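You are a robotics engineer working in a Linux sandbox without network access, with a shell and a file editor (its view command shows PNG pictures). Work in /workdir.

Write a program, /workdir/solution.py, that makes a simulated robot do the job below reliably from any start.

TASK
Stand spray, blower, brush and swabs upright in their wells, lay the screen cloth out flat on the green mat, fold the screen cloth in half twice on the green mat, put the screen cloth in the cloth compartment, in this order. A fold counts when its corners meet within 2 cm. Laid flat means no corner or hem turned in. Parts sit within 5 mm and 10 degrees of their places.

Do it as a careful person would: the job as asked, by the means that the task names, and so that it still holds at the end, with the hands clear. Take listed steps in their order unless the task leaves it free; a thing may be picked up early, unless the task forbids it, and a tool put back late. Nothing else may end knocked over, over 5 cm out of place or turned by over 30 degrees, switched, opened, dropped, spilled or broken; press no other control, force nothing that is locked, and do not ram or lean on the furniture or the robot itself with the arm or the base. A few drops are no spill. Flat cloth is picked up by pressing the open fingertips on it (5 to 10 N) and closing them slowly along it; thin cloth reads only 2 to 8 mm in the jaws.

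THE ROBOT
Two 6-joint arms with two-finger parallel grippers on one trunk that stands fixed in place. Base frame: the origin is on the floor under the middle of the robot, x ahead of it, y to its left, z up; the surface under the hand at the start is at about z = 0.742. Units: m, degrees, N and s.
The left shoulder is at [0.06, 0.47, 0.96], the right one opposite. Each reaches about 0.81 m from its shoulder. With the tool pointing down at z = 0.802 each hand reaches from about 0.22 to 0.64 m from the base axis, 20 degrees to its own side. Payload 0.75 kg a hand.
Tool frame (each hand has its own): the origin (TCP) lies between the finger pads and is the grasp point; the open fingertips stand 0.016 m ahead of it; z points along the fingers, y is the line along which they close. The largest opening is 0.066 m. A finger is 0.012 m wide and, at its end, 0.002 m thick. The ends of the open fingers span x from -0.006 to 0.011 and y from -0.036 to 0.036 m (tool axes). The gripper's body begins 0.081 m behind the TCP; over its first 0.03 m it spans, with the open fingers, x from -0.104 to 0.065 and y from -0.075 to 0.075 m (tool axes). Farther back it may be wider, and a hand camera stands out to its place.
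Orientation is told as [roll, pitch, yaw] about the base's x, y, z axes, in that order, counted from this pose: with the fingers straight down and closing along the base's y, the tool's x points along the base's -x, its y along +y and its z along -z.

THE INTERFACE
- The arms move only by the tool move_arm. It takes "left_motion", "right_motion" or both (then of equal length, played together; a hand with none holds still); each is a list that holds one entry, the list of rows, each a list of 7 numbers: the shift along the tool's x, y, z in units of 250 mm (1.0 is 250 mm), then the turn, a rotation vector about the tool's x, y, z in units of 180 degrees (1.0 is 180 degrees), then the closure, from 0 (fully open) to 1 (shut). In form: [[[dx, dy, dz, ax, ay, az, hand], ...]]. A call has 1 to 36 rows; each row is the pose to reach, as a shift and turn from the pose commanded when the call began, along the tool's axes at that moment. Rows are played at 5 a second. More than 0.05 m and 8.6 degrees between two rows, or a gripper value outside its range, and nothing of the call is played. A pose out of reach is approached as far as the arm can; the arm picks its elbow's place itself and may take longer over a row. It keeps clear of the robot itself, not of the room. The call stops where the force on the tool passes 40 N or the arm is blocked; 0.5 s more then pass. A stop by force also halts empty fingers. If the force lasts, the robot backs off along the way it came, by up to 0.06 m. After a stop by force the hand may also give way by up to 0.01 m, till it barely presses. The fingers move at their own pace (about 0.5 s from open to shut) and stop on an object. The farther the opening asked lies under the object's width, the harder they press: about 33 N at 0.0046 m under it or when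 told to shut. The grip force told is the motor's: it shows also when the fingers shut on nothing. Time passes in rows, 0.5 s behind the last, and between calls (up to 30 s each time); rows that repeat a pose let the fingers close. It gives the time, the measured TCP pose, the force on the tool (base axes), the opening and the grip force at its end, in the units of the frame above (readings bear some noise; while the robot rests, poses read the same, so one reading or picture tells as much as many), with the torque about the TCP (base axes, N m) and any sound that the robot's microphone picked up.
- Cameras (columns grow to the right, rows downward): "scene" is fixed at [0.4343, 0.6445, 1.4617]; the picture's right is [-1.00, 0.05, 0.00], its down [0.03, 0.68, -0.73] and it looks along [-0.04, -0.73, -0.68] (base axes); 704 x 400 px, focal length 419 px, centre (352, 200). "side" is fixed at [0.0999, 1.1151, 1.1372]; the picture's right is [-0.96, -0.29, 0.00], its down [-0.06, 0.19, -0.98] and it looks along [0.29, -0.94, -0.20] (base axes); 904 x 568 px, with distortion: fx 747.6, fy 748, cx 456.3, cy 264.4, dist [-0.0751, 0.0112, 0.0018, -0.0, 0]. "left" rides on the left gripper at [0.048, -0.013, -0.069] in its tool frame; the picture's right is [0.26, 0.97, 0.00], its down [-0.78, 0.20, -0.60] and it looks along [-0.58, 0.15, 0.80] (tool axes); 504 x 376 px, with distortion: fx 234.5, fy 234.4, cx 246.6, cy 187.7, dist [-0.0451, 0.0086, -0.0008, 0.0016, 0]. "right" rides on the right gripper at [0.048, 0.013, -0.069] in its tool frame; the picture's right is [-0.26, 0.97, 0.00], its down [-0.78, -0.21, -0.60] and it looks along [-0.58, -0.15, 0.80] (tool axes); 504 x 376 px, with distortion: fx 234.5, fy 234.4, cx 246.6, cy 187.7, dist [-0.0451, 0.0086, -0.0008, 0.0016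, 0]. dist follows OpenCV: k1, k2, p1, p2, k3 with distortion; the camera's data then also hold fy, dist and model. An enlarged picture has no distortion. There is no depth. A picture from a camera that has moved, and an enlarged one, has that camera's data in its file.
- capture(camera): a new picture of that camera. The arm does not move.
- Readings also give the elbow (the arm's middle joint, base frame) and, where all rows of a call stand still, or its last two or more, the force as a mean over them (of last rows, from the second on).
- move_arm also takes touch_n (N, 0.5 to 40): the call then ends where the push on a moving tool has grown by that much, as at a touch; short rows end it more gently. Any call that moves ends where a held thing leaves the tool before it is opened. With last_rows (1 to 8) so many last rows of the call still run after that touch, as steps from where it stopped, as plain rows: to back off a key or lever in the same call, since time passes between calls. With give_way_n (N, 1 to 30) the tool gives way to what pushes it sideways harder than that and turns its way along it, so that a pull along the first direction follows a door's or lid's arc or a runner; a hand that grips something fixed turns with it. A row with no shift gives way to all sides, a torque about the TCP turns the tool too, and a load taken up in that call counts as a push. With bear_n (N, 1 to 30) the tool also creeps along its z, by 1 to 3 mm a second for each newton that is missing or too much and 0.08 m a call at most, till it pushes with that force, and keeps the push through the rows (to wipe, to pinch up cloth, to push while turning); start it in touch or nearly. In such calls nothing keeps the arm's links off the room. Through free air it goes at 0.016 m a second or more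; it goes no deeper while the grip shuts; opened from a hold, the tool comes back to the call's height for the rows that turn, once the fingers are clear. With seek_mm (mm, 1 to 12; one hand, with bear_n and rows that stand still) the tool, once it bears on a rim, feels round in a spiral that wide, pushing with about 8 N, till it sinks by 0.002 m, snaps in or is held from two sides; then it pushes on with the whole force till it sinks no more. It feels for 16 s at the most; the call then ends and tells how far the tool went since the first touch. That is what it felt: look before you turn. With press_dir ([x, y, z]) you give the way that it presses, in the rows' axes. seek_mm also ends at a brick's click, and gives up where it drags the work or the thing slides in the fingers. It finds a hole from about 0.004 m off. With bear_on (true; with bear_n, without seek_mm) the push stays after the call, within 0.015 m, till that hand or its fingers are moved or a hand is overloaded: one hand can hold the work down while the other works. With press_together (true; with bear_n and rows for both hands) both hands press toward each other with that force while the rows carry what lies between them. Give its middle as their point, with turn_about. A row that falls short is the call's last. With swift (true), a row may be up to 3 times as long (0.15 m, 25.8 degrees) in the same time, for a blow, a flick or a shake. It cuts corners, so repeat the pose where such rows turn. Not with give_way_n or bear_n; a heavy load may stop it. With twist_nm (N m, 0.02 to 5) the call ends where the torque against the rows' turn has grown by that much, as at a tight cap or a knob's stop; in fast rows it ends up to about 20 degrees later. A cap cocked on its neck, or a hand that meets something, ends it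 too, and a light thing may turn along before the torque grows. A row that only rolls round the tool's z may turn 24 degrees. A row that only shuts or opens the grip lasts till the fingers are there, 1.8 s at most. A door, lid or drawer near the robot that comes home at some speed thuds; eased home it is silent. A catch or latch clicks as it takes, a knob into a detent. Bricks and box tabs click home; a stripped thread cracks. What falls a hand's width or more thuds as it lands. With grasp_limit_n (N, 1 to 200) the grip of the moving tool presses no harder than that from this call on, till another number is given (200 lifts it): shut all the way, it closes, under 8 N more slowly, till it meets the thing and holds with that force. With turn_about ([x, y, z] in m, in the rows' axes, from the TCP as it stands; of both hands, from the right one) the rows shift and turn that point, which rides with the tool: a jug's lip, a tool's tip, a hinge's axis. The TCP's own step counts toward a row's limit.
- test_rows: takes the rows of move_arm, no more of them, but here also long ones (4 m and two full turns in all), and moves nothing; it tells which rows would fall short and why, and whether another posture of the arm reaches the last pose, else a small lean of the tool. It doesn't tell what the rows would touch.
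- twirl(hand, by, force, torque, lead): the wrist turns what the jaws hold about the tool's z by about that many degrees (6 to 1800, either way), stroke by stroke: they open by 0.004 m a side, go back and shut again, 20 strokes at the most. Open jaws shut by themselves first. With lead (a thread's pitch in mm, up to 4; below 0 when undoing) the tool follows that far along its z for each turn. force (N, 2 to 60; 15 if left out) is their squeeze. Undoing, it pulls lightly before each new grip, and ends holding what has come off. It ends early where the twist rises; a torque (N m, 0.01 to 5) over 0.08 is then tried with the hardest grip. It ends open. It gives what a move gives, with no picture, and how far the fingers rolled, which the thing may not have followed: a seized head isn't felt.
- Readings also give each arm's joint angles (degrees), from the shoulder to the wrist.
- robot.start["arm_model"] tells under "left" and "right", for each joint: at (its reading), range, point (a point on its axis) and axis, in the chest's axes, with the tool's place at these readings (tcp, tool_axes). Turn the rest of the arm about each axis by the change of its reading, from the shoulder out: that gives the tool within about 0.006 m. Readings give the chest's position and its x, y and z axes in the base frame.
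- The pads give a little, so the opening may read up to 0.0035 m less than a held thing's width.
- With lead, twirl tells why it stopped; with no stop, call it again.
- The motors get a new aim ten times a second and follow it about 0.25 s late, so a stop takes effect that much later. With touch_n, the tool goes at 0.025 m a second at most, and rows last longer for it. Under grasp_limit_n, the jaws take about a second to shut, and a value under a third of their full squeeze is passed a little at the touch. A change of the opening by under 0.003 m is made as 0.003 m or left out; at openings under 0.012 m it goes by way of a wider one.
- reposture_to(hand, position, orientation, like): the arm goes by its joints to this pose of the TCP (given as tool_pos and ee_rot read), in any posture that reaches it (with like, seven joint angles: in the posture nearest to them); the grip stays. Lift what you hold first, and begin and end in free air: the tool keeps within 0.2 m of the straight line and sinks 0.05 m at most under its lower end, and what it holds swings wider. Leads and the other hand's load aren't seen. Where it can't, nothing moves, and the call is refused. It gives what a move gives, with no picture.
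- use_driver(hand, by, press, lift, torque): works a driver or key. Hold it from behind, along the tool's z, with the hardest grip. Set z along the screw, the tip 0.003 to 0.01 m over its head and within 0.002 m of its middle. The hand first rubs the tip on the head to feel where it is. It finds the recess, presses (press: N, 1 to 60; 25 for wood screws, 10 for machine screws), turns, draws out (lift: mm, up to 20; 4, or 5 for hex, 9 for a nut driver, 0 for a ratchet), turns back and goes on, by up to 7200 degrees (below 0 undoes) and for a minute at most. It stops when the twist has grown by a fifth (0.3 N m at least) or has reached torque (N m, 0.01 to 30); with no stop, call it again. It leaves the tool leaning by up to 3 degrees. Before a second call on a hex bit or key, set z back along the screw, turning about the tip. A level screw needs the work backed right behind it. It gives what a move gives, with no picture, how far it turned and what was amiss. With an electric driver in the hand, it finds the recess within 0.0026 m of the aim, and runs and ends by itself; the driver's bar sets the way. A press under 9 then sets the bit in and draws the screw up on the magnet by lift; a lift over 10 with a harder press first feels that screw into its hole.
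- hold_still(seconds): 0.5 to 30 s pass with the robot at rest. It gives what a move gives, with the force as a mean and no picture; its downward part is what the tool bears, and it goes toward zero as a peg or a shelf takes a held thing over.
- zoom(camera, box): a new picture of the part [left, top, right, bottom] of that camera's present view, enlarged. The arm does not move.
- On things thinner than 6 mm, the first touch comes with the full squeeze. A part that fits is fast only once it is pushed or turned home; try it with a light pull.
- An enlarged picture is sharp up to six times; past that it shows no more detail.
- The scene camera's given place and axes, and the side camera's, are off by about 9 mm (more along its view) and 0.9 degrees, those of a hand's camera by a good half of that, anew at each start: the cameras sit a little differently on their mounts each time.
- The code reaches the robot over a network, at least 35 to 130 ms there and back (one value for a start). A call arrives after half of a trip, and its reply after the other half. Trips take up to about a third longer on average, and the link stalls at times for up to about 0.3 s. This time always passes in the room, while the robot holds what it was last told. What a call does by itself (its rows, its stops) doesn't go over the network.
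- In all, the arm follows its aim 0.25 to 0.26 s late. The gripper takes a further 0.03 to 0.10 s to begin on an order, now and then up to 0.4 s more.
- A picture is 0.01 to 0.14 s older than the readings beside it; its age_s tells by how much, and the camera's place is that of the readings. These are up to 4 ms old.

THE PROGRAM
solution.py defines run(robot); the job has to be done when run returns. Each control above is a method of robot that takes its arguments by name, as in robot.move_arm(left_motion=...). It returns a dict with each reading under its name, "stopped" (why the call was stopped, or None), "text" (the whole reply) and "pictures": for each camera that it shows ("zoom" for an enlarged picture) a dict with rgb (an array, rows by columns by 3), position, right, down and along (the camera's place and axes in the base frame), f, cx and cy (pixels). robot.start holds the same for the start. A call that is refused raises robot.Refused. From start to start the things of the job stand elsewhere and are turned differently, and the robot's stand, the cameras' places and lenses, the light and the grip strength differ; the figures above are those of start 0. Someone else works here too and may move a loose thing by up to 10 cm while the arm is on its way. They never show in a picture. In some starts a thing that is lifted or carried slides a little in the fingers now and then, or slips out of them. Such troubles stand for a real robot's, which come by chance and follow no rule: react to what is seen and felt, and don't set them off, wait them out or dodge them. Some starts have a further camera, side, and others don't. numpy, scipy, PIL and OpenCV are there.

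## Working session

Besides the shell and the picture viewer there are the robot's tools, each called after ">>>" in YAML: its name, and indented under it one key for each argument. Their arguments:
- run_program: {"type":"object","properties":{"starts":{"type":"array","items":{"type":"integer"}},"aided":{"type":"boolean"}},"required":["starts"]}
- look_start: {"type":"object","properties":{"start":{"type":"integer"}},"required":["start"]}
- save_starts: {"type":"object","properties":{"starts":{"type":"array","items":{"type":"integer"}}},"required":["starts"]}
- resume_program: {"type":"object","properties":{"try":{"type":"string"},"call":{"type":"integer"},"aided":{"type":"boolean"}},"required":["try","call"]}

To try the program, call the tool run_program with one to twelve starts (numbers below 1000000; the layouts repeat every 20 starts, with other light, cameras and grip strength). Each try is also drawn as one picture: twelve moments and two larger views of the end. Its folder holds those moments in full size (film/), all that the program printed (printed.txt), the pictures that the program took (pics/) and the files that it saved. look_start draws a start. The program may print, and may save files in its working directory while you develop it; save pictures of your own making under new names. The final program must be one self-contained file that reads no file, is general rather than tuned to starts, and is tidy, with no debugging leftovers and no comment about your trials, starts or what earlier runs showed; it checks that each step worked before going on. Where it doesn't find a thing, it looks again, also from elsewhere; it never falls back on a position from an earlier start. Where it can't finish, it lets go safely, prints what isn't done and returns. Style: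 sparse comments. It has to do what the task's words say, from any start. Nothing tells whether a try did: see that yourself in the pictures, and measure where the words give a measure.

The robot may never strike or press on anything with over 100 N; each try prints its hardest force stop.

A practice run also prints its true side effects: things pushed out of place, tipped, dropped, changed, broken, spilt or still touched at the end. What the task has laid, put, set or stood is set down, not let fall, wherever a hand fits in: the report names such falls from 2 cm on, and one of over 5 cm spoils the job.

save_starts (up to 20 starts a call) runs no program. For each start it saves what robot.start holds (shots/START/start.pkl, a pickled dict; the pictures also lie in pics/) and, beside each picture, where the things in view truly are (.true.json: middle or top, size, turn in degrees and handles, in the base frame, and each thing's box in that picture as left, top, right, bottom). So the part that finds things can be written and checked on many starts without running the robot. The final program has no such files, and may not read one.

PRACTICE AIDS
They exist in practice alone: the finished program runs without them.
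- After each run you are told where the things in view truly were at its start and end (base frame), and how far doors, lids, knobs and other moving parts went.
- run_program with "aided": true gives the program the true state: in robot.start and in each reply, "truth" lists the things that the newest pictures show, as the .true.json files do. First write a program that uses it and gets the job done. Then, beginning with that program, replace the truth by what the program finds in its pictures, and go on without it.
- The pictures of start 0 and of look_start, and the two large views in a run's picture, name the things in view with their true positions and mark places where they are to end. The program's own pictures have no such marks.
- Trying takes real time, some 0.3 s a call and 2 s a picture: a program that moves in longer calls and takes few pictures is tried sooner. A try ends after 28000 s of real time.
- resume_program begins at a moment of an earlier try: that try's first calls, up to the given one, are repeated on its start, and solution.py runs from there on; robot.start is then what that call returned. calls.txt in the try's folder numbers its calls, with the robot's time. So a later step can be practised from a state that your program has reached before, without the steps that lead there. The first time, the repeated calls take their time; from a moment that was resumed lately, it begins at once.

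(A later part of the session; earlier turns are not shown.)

```bash
cd /workdir; wc -l src/*.py; ls dev; ls runs | tail -20
```

```text
   202 src/a_geometry.py
   408 src/b_arms.py
   189 src/c_calibration.py
   295 src/d_items.py
   162 src/e_sheet.py
   386 src/f_wells.py
   142 src/g_fingers.py
   241 src/h_spread.py
   132 src/i_folds.py
    30 src/z_run.py
  2187 total
__pycache__
base0.py
build.py
cal0.pkl
cal2.pkl
cal5.pkl
cal8.pkl
cam0.py
cl.py
cl.sh
corners.py
devtools.py
ed.py
fit0.py
fit1.py
fit2.py
fit3.py
fit4.py
grid.py
lib.py
mont.py
off.py
old_flatten.py
sheet.py
show.sh
sm.py
t1.py
t10.py
t11.py
t12.py
t13.py
t14.py
t15.py
t16.py
t17.py
t18.py
t19.py
t2.py
t20.py
t21.py
t22.py
t23.py
t24.py
t25.py
t3.py
t4.py
t5.py
t6.py
t7.py
t8.py
t9.py
vary.py
views.py
vs.py
x1.py
x10.py
x11.py
x12.py
x13.py
x14.py
x15.py
x16.py
x17.py
x18.py
x19.py
x2.py
x20.py
x21.py
x22.py
x23.py
x24.py
x25.py
x26.py
x27.py
x28.py
x29.py
x3.py
x30.py
x31.py
x32.py
x33.py
x34.py
x35.py
x36.py
x4.py
x5.py
x6.py
x7.py
x8.py
x9.py
xlib.py
063_start65
063_start66
063_start67
063_start68
063_start69
063_start70
063_start71
064_start32
065_start32
066_start32
067_start32
068_start32
069_start32
070_start32
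071_start32
072_start32
073_start32
074_start32
075_start32
076_start32
```

```bash
cd /workdir; cat src/a_geometry.py src/b_arms.py
```

```text
"""Packs a cleaning kit: four upright items into their wells, then the cloth, flattened and folded twice."""
import contextlib
import itertools
from collections import namedtuple

import cv2
import numpy as np
from scipy.ndimage import gaussian_filter, map_coordinates
from scipy.optimize import least_squares
from scipy.spatial import cKDTree
from scipy.spatial.transform import Rotation

HANDS = ("left", "right")
TABLE_Z = 0.740
MAT_Z = 0.742
UP = np.array([0.0, 0.0, 1.0])
POINTING_DOWN = np.diag([-1.0, 1.0, -1.0])
JAW = 0.066
TIP = 0.016


class GiveUp(Exception):
    """A step could not be done."""


class Lost(Exception):
    """A thing is not where it should be, on the table or in a hand."""


# ---------------------------------------------------------------- geometry

def norm(v):
    return np.linalg.norm(v, axis=-1)


def unit(v):
    v = np.asarray(v, float)
    return v / np.maximum(norm(v), 1e-12)[..., None]


def rotation(vector):
    return cv2.Rodrigues(np.asarray(vector, float))[0]


def turn_between(a, b):
    """Rotation vector, in base axes, that takes orientation a to b."""
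    return Rotation.from_matrix(b @ a.T).as_rotvec()


def yawed(degrees):
    return rotation(UP * np.radians(degrees))


def facing(heading, lean=0.0, spin=0.0):
    """Fingers down, rolled by spin, then leaning towards the heading."""
    return yawed(heading) @ rotation([0, -np.radians(lean), 0]) @ yawed(spin) @ POINTING_DOWN


def tilt_of(pose):
    """Rotation vector that takes fingers pointing down to those of the pose."""
    axis = np.cross(-UP, pose[1][:, 2])
    return unit(axis) * np.arctan2(norm(axis), -pose[1][2, 2])


def lean_of(pose):
    return np.degrees(norm(tilt_of(pose)))


def raised(pose, height):
    return pose[0] + height * UP, pose[1]


def tip_of(pose):
    return pose[0] + TIP * pose[1][:, 2]


def bearing(v):
    return np.degrees(np.arctan2(v[1], v[0]))


def towards(degrees):
    return np.array([np.cos(np.radians(degrees)), np.sin(np.radians(degrees))])


def wrap(degrees, period=360.0):
    return (degrees + period / 2) % period - period / 2


def at(xy, z):
    return np.array([xy[0], xy[1], z], float)


def left_of(v):
    return np.stack([-v[..., 1], v[..., 0]], -1)


def blobs(mask, least=1):
    """Connected parts of a mask, largest first."""
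    count, labels, stats, _ = cv2.connectedComponentsWithStats(mask.astype(np.uint8))
    order = 1 + np.argsort(-stats[1:, cv2.CC_STAT_AREA])
    return [labels == k for k in order if stats[k, cv2.CC_STAT_AREA] >= least]


def morph(mask, operation, size):
    kernel = cv2.getStructuringElement(cv2.MORPH_ELLIPSE, (size, size))
    return cv2.morphologyEx(mask.astype(np.uint8), operation, kernel) > 0


def sample(image, pixels, outside=np.nan):
    where = np.moveaxis(np.asarray(pixels)[..., ::-1], -1, 0)
    return map_coordinates(image, where, order=1, cval=outside)


class View:
    """A picture and the pose of the camera that took it."""

    def __init__(self, picture):
        self.rgb, self.cache = picture["rgb"], {}
        self.size = np.array(self.rgb.shape[1::-1])
        self.focal = np.array([picture["f"], picture.get("fy", picture["f"])])
        self.centre = np.array([picture["cx"], picture["cy"]]) - 0.5
        self.dist = np.asarray(picture.get("dist", np.zeros(5)), float)
        u, _, v = np.linalg.svd(np.array([picture["right"], picture["down"], picture["along"]]).T)
        self.told = (np.array(picture["position"], float), u @ v)
        self.position, self.axes = self.told

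    def project(self, points, pose=None):
        position, axes = pose or (self.position, self.axes)
        c = (np.asarray(points) - position) @ axes
        depth = np.maximum(c[..., 2], 1e-4)
        x, y = c[..., 0] / depth, c[..., 1] / depth
        k1, k2, p1, p2, k3 = self.dist
        r = np.minimum(x * x + y * y, 3.0)
        s = 1 + r * (k1 + r * (k2 + r * k3))
        near = r < 3.0
        xd = x * s + near * (2 * p1 * x * y + p2 * (r + 2 * x * x))
        yd = y * s + near * (p1 * (r + 2 * y * y) + 2 * p2 * x * y)
        return np.stack([xd, yd], -1) * self.focal + self.centre

    def rays(self, pixels):
        pixels = np.asarray(pixels, float)
        flat = ((pixels - self.centre) / self.focal).reshape(-1, 1, 2)
        flat = cv2.undistortPoints(flat, np.eye(3), self.dist).reshape(pixels.shape)
        return unit(np.concatenate([flat, np.ones(flat.shape[:-1] + (1,))], -1) @ self.axes.T)

    def on_plane(self, pixels, z):
        rays = self.rays(pixels)
        return self.position + rays * ((z - self.position[2]) / np.minimum(rays[..., 2:], -1e-3))

    def scale(self, point):
        """Pixels to the metre at this point."""
        return self.focal[0] / norm(point - self.position)

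    def inside(self, pixels, margin=0):
        return np.all((pixels >= margin) & (pixels <= self.size - 1 - margin), -1)

    def shows(self, points):
        """Whether points are in the picture and not behind an arm or the camera's own fingers."""
        rays = unit(points - self.position)
        free = self.inside(self.project(points), 2)
        for centre, radius in self.balls:
            free &= rays @ (centre - self.position) < np.sqrt(max(norm(centre - self.position) ** 2 - radius ** 2, 0))
        if self.tool is not None:
            eye, rays = (self.position - self.tool[0]) @ self.tool[1], rays @ self.tool[1]
            depth = (points - self.tool[0]) @ self.tool[1][:, 2]
            for back in np.linspace(0, 0.075, 22):
                p = eye + rays * ((TIP + 0.003 - back - eye[2]) / np.maximum(rays[..., 2:], 0.01))
                beyond = abs(p[..., 1]) - self.gap / 2
                free &= ((depth < p[..., 2]) | (abs(p[..., 0] - 0.001) > 0.009 + 0.2 * back)
                         | (beyond < -0.0015) | (beyond > 0.008 + 0.6 * back))
        return free

    def logs(self, blur):
        if blur not in self.cache:
            self.cache[blur] = cv2.split(np.log(cv2.GaussianBlur(self.rgb.astype(np.float32), (0, 0), blur) + 3))
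        return self.cache[blur]

    def colours(self, blur=0.8):
        """Log brightness and the log ratios red/green and blue/green."""
        red, green, blue = self.logs(blur)
        return (red + green + blue) / 3, red - green, blue - green


class Raster:
    """A grid on a level plane, onto which views are warped. Rows run along x, columns along y."""

    def __init__(self, low, high, step):
        self.low, self.step = np.asarray(low, float), step
        self.shape = tuple(np.ceil((np.asarray(high) - self.low) / step).astype(int))
        self.xy = self.low + np.moveaxis(np.indices(self.shape), 0, -1) * step

    def warp(self, view, image, z, outside=0):
        pixels = view.project(np.dstack([self.xy, np.full(self.shape, z)]))
        pixels = np.clip(pixels, -1e4, 1e4).astype(np.float32)
        return cv2.remap(image.astype(np.float32), pixels, None, cv2.INTER_LINEAR, borderValue=[outside] * 3)

    def cells(self, xy):
        """Points as (column, row), the order that OpenCV uses."""
        return ((np.asarray(xy)[..., :2] - self.low) / self.step)[..., ::-1]

    def points(self, cells):
        return self.low + np.asarray(cells, float)[..., ::-1] * self.step
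# ---------------------------------------------------------------- arms

JOINTS = [0, 1, 3, 4, 5, 6]
# How far each joint trails its aim, by friction and by droop: a fixed part and a part per N m.
FRICTION = np.radians([[0.17, 0.50, 0.48, 0.17, 0.24, 0.20], [0, 0.10, 0, 0, 0, 0]])
DROOP = np.radians([[0, 0.25, 0, 0, 0, 0], [0, 0.17, 0.11, 0.7, 0.38, 0]])
# Error terms of an arm: joint zeros, sag per N m, stand shift, camera shift, camera turn.
ERROR_MEAN = np.r_[np.zeros(6), np.radians([0, 0.04, 0.13, 0, -0.3, 0]), np.zeros(9)]
ERROR_SPREAD = np.r_[np.radians([1, 1, 1, 3, 1.5, 3]), np.radians([0.01, 0.03, 0.05, 0.3, 0.2, 0.1]),
                     [0.003] * 3, [0.005] * 3, np.radians([0.5] * 3)]

# Balls that fit closely around a hand: x, y, z in its tool frame, and the radius.
HAND_HULL = np.array([(-0.088, 0, -0.115, 0.033), (-0.05, 0, -0.125, 0.035), (0.05, 0, -0.08, 0.03), (0, 0, -0.125, 0.055),
                      (0, -0.05, -0.1, 0.035), (0, 0.05, -0.1, 0.035), (0, 0, -0.17, 0.045), (0, 0, -0.2, 0.045),
                      (0, -0.03, -0.05, 0.025), (0, 0.03, -0.05, 0.025), (0, 0, -0.005, 0.035)])


class Arm:
    """Kinematics of one arm, with the errors between its readings and its true pose."""

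    def __init__(self, side, start):
        model = start["arm_model"][side]
        chest, chest_axes = np.array(start["chest position"]), np.array(start["chest axes"]).T
        self.side = side
        self.zero = np.radians(model["at"])[JOINTS]
        self.limits = np.radians(model["range"])[JOINTS]
        self.pivots = chest + np.array(model["point"])[JOINTS] @ chest_axes.T
        self.hinges = unit(np.array(model["axis"])[JOINTS] @ chest_axes.T)
        u, _, v = np.linalg.svd(chest_axes @ np.array(model["tool_axes"]).T)
        self.home = (chest + chest_axes @ model["tcp"], u @ v)
        self.shoulder = self.pivots[1]
        self.hand_length = norm(self.home[0] - self.pivots[4])
        self.links = norm(np.diff(self.pivots[[1, 2, 4]], axis=0))
        self.span = self.links.sum()
        upper, lower = unit(np.diff(self.pivots[[1, 2, 4]], axis=0))
        self.straight_elbow = self.zero[2] - np.arccos(upper @ lower)
        position, axes = View(start["pictures"][side]).told
        tcp = np.array(start[side + "_tool_pos"])
        self.mount = (self.home[1].T @ (position - tcp), self.home[1].T @ axes)
        self.errors = ERROR_MEAN.copy()
        self.joints = self.zero.copy()
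        self.read(start)
        self.wanted = self.joints.copy()
        self.aim = self.forward(self.joints)[:2]
        self.aim_known = False
        self.goal = self.pose
        self.closure = float(np.clip(1 - self.gap / JAW, 0, 1))

    def forward(self, joints):
        turn, shift, pivots, hinges = np.eye(3), np.zeros(3), [], []
        for pivot, hinge, angle in zip(self.pivots, self.hinges, joints - self.zero):
            pivots.append(turn @ pivot + shift)
            hinges.append(turn @ hinge)
            step = rotation(hinge * angle)
            shift = shift + turn @ (pivot - step @ pivot)
            turn = turn @ step
        return turn @ self.home[0] + shift, turn @ self.home[1], np.array(pivots), np.array(hinges)

    def inverse(self, position, axes, joints):
        stretch = position - self.hand_length * axes[:, 2] - self.shoulder
        position = position - unit(stretch) * max(0.0, norm(stretch) - self.span + 0.001)
        for _ in range(25):
            p, r, pivots, hinges = self.forward(joints)
            miss = np.r_[position - p, turn_between(r, axes)]
            if norm(miss) < 2e-5:
                break
            jacobian = np.vstack([np.cross(hinges, p - pivots).T, hinges.T])
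            step = np.linalg.solve(jacobian.T @ jacobian + 1e-5 * np.eye(6), jacobian.T @ miss)
            joints = joints + step * min(1.0, 0.3 / norm(step))
            joints[2] = max(joints[2], self.straight_elbow + 0.05)
        return joints

    def torques(self, joints):
        tcp, axes, pivots, hinges = self.forward(joints)
        centres = np.array([pivots[0], *((pivots[1:5] + pivots[2:6]) / 2), tcp - axes @ [0.01, 0, 0.095]])
        weights = -9.81 * np.outer([0, 0.8, 0.35, 0.4, 0.12, 0.55], UP)
        return np.array([np.cross(centres[j:] - pivots[j], weights[j:]).sum(0) @ hinges[j] for j in range(6)])

    def servo_aim(self, joints, way):
        """The joint aim that brings the arm to these joints when it moves this way (-1 to 1 for each)."""
        load = self.torques(joints)
        return joints - DROOP[0] - DROOP[1] * load + way * (FRICTION[0] + FRICTION[1] * abs(load))

    def true_pose(self, joints, errors=None, torques=None):
        errors = self.errors if errors is None else errors
        torques = self.torques(joints) if torques is None else torques
        position, axes = self.forward(joints + errors[:6] + errors[6:12] * torques)[:2]
        return position + errors[12:15], axes

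    def joints_for(self, pose, seed):
        """The joint readings at which the tool truly has this pose."""
        joints = self.inverse(pose[0] - self.errors[12:15], pose[1], seed + self.errors[:6]) - self.errors[:6]
        return joints - self.errors[6:12] * self.torques(joints)

    def camera(self, tool, errors=None):
        errors = self.errors if errors is None else errors
        return (tool[0] + tool[1] @ (self.mount[0] + errors[15:18]),
                tool[1] @ rotation(errors[18:21]) @ self.mount[1])

    def joints_of(self, view):
        axes = view.told[1] @ self.mount[1].T
        return self.inverse(view.told[0] - axes @ self.mount[0], axes, self.joints)

    def read(self, reply):
        axes = Rotation.from_euler("xyz", reply[self.side + "_ee_rot"], degrees=True).as_matrix() @ POINTING_DOWN
        rough = np.radians(reply[self.side + "_joint angles"])[JOINTS]
        self.joints = self.inverse(np.array(reply[self.side + "_tool_pos"]), axes, rough)
        self.gap = reply[self.side + "_finger_gap"]

    @property
    def pose(self):
        return self.true_pose(self.joints)

    def outward(self, point):
        return bearing(np.asarray(point)[:2] - self.shoulder[:2])

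    def can(self, pose):
        """Whether the pose is in reach, clear of the joints' ends and of a straight wrist."""
        position, axes = pose
        stretch = position - self.hand_length * axes[:, 2] - self.shoulder
        if not 0.19 < norm(stretch) < self.span - 0.014:
            return False
        upper = self.upper_arm(stretch)
        forearm = unit(stretch - upper)
        hinge = unit(np.cross(forearm, axes[:, 2]))
        return (unit(upper)[2] > np.sin(np.radians(11)) and hinge @ np.cross(UP, unit(at(stretch, 0))) > -0.5
                and hinge @ axes[:, 1] > -0.93 and np.cos(np.radians(119)) < forearm @ axes[:, 2] < np.cos(np.radians(20)))

    def upper_arm(self, stretch):
        """From the shoulder to the elbow, when the wrist is this far from the shoulder."""
        length, (upper, lower) = norm(stretch), self.links
        angle = np.arcsin(stretch[2] / length) + np.arccos(min(1.0, (upper ** 2 + length ** 2 - lower ** 2) / (2 * upper * length)))
        return upper * (unit(at(stretch, 0)) * np.cos(angle) + UP * np.sin(angle))

    def hull(self, pose):
        """Centres and radii of balls around the hand and the forearm."""
        wrist = pose[0] - self.hand_length * pose[1][:, 2]
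        forearm = np.linspace(wrist, self.shoulder + self.upper_arm(wrist - self.shoulder), 7)
        return np.r_[pose[0] + HAND_HULL[:, :3] @ pose[1].T, forearm], np.r_[HAND_HULL[:, 3], np.full(7, 0.04)]

    def reach(self, point, yaw=None, least=0, most=70, ahead=0.0):
        """The pose at a point that leans outward no more than it has to, or None."""
        out = self.outward(point)
        for lean in np.arange(least, most + 0.1, 2):
            axes = facing(out, lean, 0 if yaw is None else yaw - out)
            if self.can((point - ahead * axes[:, 2], axes)):
                return point - ahead * axes[:, 2], axes
        return None

    def level(self, point, yaw):
        """The most upright pose that has both fingertips at the height of the point, or None."""
        for lean in sorted(range(-30, 41, 2), key=abs):
            axes = facing(yaw, lean)
            if self.can((point - TIP * axes[:, 2], axes)):
                return point - TIP * axes[:, 2], axes
        return None

    def bulk(self):
        """Balls, as (centre, radius), that enclose the arm and the hand."""
        tcp, axes = self.pose
        joints = self.forward(self.joints + self.errors[:6])[2][[1, 2, 4]]
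        chain = np.vstack([self.shoulder - 0.1 * UP, joints, tcp - 0.12 * axes[:, 2]])
        balls = [(p, 0.07) for a, b in zip(chain, chain[1:]) for p in np.linspace(a, b, 6)]
        return balls + [(tcp + axes @ [x, 0, z], radius) for x, z, radius in (
            (-0.05, -0.13, 0.1), (0.02, -0.11, 0.09), (0.06, -0.075, 0.045), (0, -0.055, 0.03 + self.gap / 2),
            (0, -0.025, 0.02 + self.gap / 2), (0, 0.003, 0.015 + self.gap / 2))]

    def above(self, pose, height):
        """A pose higher up with the same yaw."""
        return self.reach(pose[0] + height * UP, self.yaw(pose)) or (pose[0] + height * UP, pose[1])

    def yaw(self, pose):
        return bearing(-(rotation(-tilt_of(pose)) @ pose[1])[:, 0])

    def blend(self, a, b, part):
        """Orientation between two poses; the roll goes the way round that the wrist allows."""
        def split(pose):
            out = self.outward(pose[0])
            return np.r_[tilt_of(pose), out + wrap(self.yaw(pose) - out)]
        mixed = split(a) * (1 - part) + split(b) * part
        return rotation(mixed[:3]) @ facing(mixed[3])

    def line(self, start, end, count):
        return [(start[0] + (end[0] - start[0]) * k / count, self.blend(start, end, k / count))
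                for k in range(1, count + 1)]

    def rows_needed(self, start, end, speed):
        path = [start] + self.line(start, end, 4)
        turn = sum(norm(turn_between(a[1], b[1])) for a, b in zip(path, path[1:]))
        return max(1, int(np.ceil(max(norm(end[0] - start[0]) / (speed / 5), np.degrees(turn) / 6.5))))


class Rig:
    """The robot, moved and looked through in true coordinates."""

    def __init__(self, robot):
        self.robot = robot
        self.arms = {side: Arm(side, robot.start) for side in HANDS}
        self.scene = View(robot.start["pictures"]["scene"]).told
        self.reply = robot.start

    def take(self, reply):
        self.reply = reply
        for arm in self.arms.values():
            arm.read(reply)
        return reply

    def send(self, plans, **options):
        """Plays lists of (joint aims, closure). Gives the reason of a stop, or None."""
        rows = {side: [(*self.arms[side].forward(q)[:2], closure) for q, closure in plan]
                for side, plan in plans.items()}
        last = {side: self.arms[side].aim for side in plans}
        steps = []
        for row in zip(*rows.values()):
            row = dict(zip(rows, row))
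            turns = {side: turn_between(last[side][1], row[side][1]) for side in row}
            longest = max(max(norm(row[s][0] - last[s][0]) / 0.049, norm(turns[s]) / 0.147) for s in row)
            parts = 1 + int(longest / (3 if options.get("swift") else 1))
            for part in np.arange(1, parts + 1) / parts:
                steps.append({s: (last[s][0] + (row[s][0] - last[s][0]) * part,
                                  rotation(turns[s] * part) @ last[s][1], row[s][2]) for s in row})
            last = row
        for chunk in np.array_split(np.arange(len(steps)), -(-len(steps) // 36)):
            motions = {}
            for side in plans:
                origin, axes = self.arms[side].aim
                motions[side + "_motion"] = [[
                    [*map(float, axes.T @ (p - origin) / 0.25), *map(float, axes.T @ turn_between(axes, r) / np.pi),
                     float(np.clip(closure, 0, 1))] for p, r, closure in (steps[k][side] for k in chunk)]]
            stopped = self.take(self.robot.move_arm(**motions, **options))["stopped"]
            for side in plans:
                arm = self.arms[side]
                arm.aim, arm.closure = steps[chunk[-1]][side][:2], steps[chunk[-1]][side][2]
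                if stopped:
                    arm.aim, arm.goal, arm.wanted = arm.forward(arm.joints)[:2], arm.pose, arm.joints
                    arm.aim_known = False
            if stopped:
                return stopped
        return None

    def follow(self, paths, closures=None, relax=True, **options):
        """Follows equally long lists of true poses, leading each joint by its friction."""
        plans = {}
        for side, path in paths.items():
            arm = self.arms[side]
            joints, ways = [arm.wanted], [np.zeros(6)]
            for pose in path:
                joints.append(arm.joints_for(pose, joints[-1]))
                ways.append(np.clip(ways[-1] + (joints[-1] - joints[-2]) / np.radians(0.3), -1, 1))
            shut = np.broadcast_to((closures or {}).get(side, arm.closure), len(path))
            plans[side] = [(arm.servo_aim(q, way), c) for q, way, c in zip(joints[1:], ways[1:], shut)]
            if relax:
                plans[side] += [plans[side][-1]] * 2 + [(arm.servo_aim(joints[-1], 0), shut[-1])]
            arm.goal, arm.wanted = path[-1], joints[-1]
        return self.send(plans, **options)

    def paths(self, routes, speed):
        """The rows along straight lines through equally long lists of poses."""
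        paths = {side: route[:1] for side, route in routes.items()}
        for leg in list(zip(*routes.values()))[1:]:
            count = max(self.arms[side].rows_needed(paths[side][-1], end, speed) for side, end in zip(routes, leg))
            for side, end in zip(routes, leg):
                paths[side] += self.arms[side].line(paths[side][-1], end, count)
        return paths

    def gaps(self, paths):
        """The room between the two arms in each row."""
        gaps = []
        for row in zip(*paths.values()):
            (a, a_radii), (b, b_radii) = (arm.hull(dict(zip(paths, row)).get(side, arm.goal)) for side, arm in self.arms.items())
            gaps.append((norm(a[:, None] - b) - a_radii[:, None] - b_radii).min())
        return np.array(gaps)

    def move(self, speed=0.17, closures=None, relax=True, close=False, **routes):
        """Goes in straight lines through a pose, or a list of poses, for each hand given. They may only meet if close."""
        routes = {side: route if isinstance(route, list) else [route] for side, route in routes.items()}
        paths = self.paths({side: [self.arms[side].goal] + route for side, route in routes.items()}, speed)
        gaps = self.gaps(paths)
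        if gaps.min() < min(0.0, gaps[0]) - 0.004 and not close:
            log("TOO NEAR", gaps.round(3))
            return "the arms would meet"
        for side in routes:
            arm = self.arms[side]
            if not arm.aim_known and arm.goal[0][2] > TABLE_Z + 0.04:
                self.synchronise(side)
        stopped = self.follow({side: path[1:] for side, path in paths.items()}, closures, relax)
        for side in routes:
            arm = self.arms[side]
            if abs(arm.wanted - arm.joints).max() > np.radians(2.5) or norm(arm.pose[0] - arm.goal[0]) > 0.009:
                arm.aim_known = False
        return stopped

    def settle(self, *sides, within=0.0012):
        """Nudges the joints until the tools are at their goals."""
        extra = {side: np.zeros(6) for side in sides}
        for side in sides:
            if not self.arms[side].aim_known and self.arms[side].goal[0][2] > TABLE_Z + 0.04:
                self.synchronise(side)
        for _ in range(4):
            plans = {}
            for side in sides:
                arm = self.arms[side]
                miss = arm.wanted - arm.joints
                if norm(arm.pose[0] - arm.goal[0]) > within or norm(miss) > np.radians(1.0):
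                    extra[side] = np.where(extra[side] * miss > 0, extra[side], 0) + 0.7 * miss.clip(-0.02, 0.02)
                    push = arm.servo_aim(arm.wanted + extra[side], 0.9 * np.tanh(miss / np.radians(0.04)))
                    plans[side] = [(push, arm.closure)] * 3 + [(arm.servo_aim(arm.wanted, 0), arm.closure)]
            if not plans or self.send(plans):
                return

    def home_in(self, side, poses):
        """Goes through poses that lie close together, adding at each what the joints fell short by before."""
        arm, way, extra = self.arms[side], np.zeros(6), np.zeros(6)
        for pose in poses:
            joints = arm.joints_for(pose, arm.wanted)
            way = np.clip(way + (joints - arm.wanted) / np.radians(0.3), -1, 1)
            arm.goal, arm.wanted = pose, joints
            if self.send({side: [(arm.servo_aim(joints + extra, way), arm.closure)] * 2}):
                raise Lost
            extra += 0.7 * (joints - arm.joints).clip(-0.01, 0.01)
            log("  home", ((arm.pose[0] - pose[0]) * 1000).round(1), np.degrees(arm.joints - joints).round(2))

    def synchronise(self, side):
        """Makes the controller's aim known again; only in free air."""
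        arm = self.arms[side]
        position, axes = arm.forward(arm.servo_aim(arm.wanted, 0))[:2]
        angles = Rotation.from_matrix(axes @ POINTING_DOWN).as_euler("xyz", degrees=True)
        like = np.zeros(7)
        like[JOINTS] = np.degrees(arm.wanted)
        try:
            self.take(self.robot.reposture_to(hand=side, position=position.tolist(), orientation=angles.tolist(),
                                              like=like.tolist()))
            arm.aim, arm.aim_known = (position, axes), True
        except self.robot.Refused:
            pass

    def jaws(self, openings, rows=2, **options):
        """Sets the opening, in metres, of each hand given."""
        plans = {}
        for side, opening in openings.items():
            arm = self.arms[side]
            still = arm.inverse(*arm.aim, arm.wanted)
            plans[side] = [(still, closure) for closure in np.linspace(arm.closure, 1 - opening / JAW, rows + 1)[1:]]
        return self.send(plans, **options)

    def press(self, side, force, opening=None, rows=3, way=-UP, **options):
        """Bears with a force, straight down unless told otherwise, and may close the fingers meanwhile."""
        arm = self.arms[side]
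        opening = JAW * (1 - arm.closure) if opening is None else opening
        aim = arm.aim
        stopped = self.jaws({side: opening}, rows, bear_n=force, press_dir=(way @ aim[1]).tolist(), **options)
        if not stopped:
            arm.aim = (aim[0] + way * (way @ (arm.forward(arm.joints)[0] - aim[0])), aim[1])
        arm.goal, arm.wanted, arm.aim_known = arm.pose, arm.joints, False
        return stopped

    def look(self, camera, box=None):
        if box is None:
            view = View(self.robot.capture(camera=camera)["pictures"][camera])
        else:
            view = View(self.robot.zoom(camera=camera, box=[int(v) for v in box])["pictures"]["zoom"])
        view.camera, view.tool = camera, None
        view.balls = [ball for side in HANDS if side != camera for ball in self.arms[side].bulk()]
        if camera == "scene":
            view.position, view.axes = self.scene
        else:
            arm = self.arms[camera]
            view.joints, view.gap = arm.joints_of(view), arm.gap
            view.tool = arm.true_pose(view.joints)
            view.position, view.axes = arm.camera(view.tool)
        return view

    def look_at(self, camera, points, margin=1.15):
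        """An enlarged picture that takes in these points."""
        frame = View(self.robot.start["pictures"][camera])
        pose = self.scene if camera == "scene" else self.arms[camera].camera(self.arms[camera].pose)
        pixels = np.clip(frame.project(points, pose), 0, frame.size)
        low, high = pixels.min(0), pixels.max(0)
        half = frame.size / 2 * np.clip(((high - low) * margin / frame.size).max(), 1 / 6, 1)
        middle = np.clip((low + high) / 2, half, frame.size - half)
        if half[0] > 0.45 * frame.size[0]:
            return self.look(camera)
        return self.look(camera, np.round(np.r_[middle - half, middle + half]))

    def lift(self, *sides, height=0.87):
        """Raises those hands straight up that are lower than this."""
        low = {side: self.arms[side].goal for side in sides if self.arms[side].goal[0][2] < height - 0.01}
        if low:
            self.move(relax=False, **{side: [(pose[0] + 0.03 * UP, pose[1]), self.arms[side].above(pose, max(height - pose[0][2], 0.03))]
                                      for side, pose in low.items()})

    def vantage(self, side, target, distance):
        """A pose from which the hand's camera sees the target between the open fingers."""
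        arm = self.arms[side]
        for lean in range(0, 62, 3):
            axes = facing(arm.outward(target), lean)
            pose = (target - axes @ (arm.mount[0] + distance * unit([-0.42, 0, 1])), axes)
            if arm.can(pose):
                return pose
        return self.parked(side)

    def parked(self, side):
        arm = self.arms[side]
        out = 12.0 if side == "left" else 0.0
        return at(arm.shoulder[:2] + 0.27 * towards(out), 1.03), facing(out)

    def park(self, *sides):
        self.move(speed=0.22, **{side: self.parked(side) for side in sides or HANDS})
```

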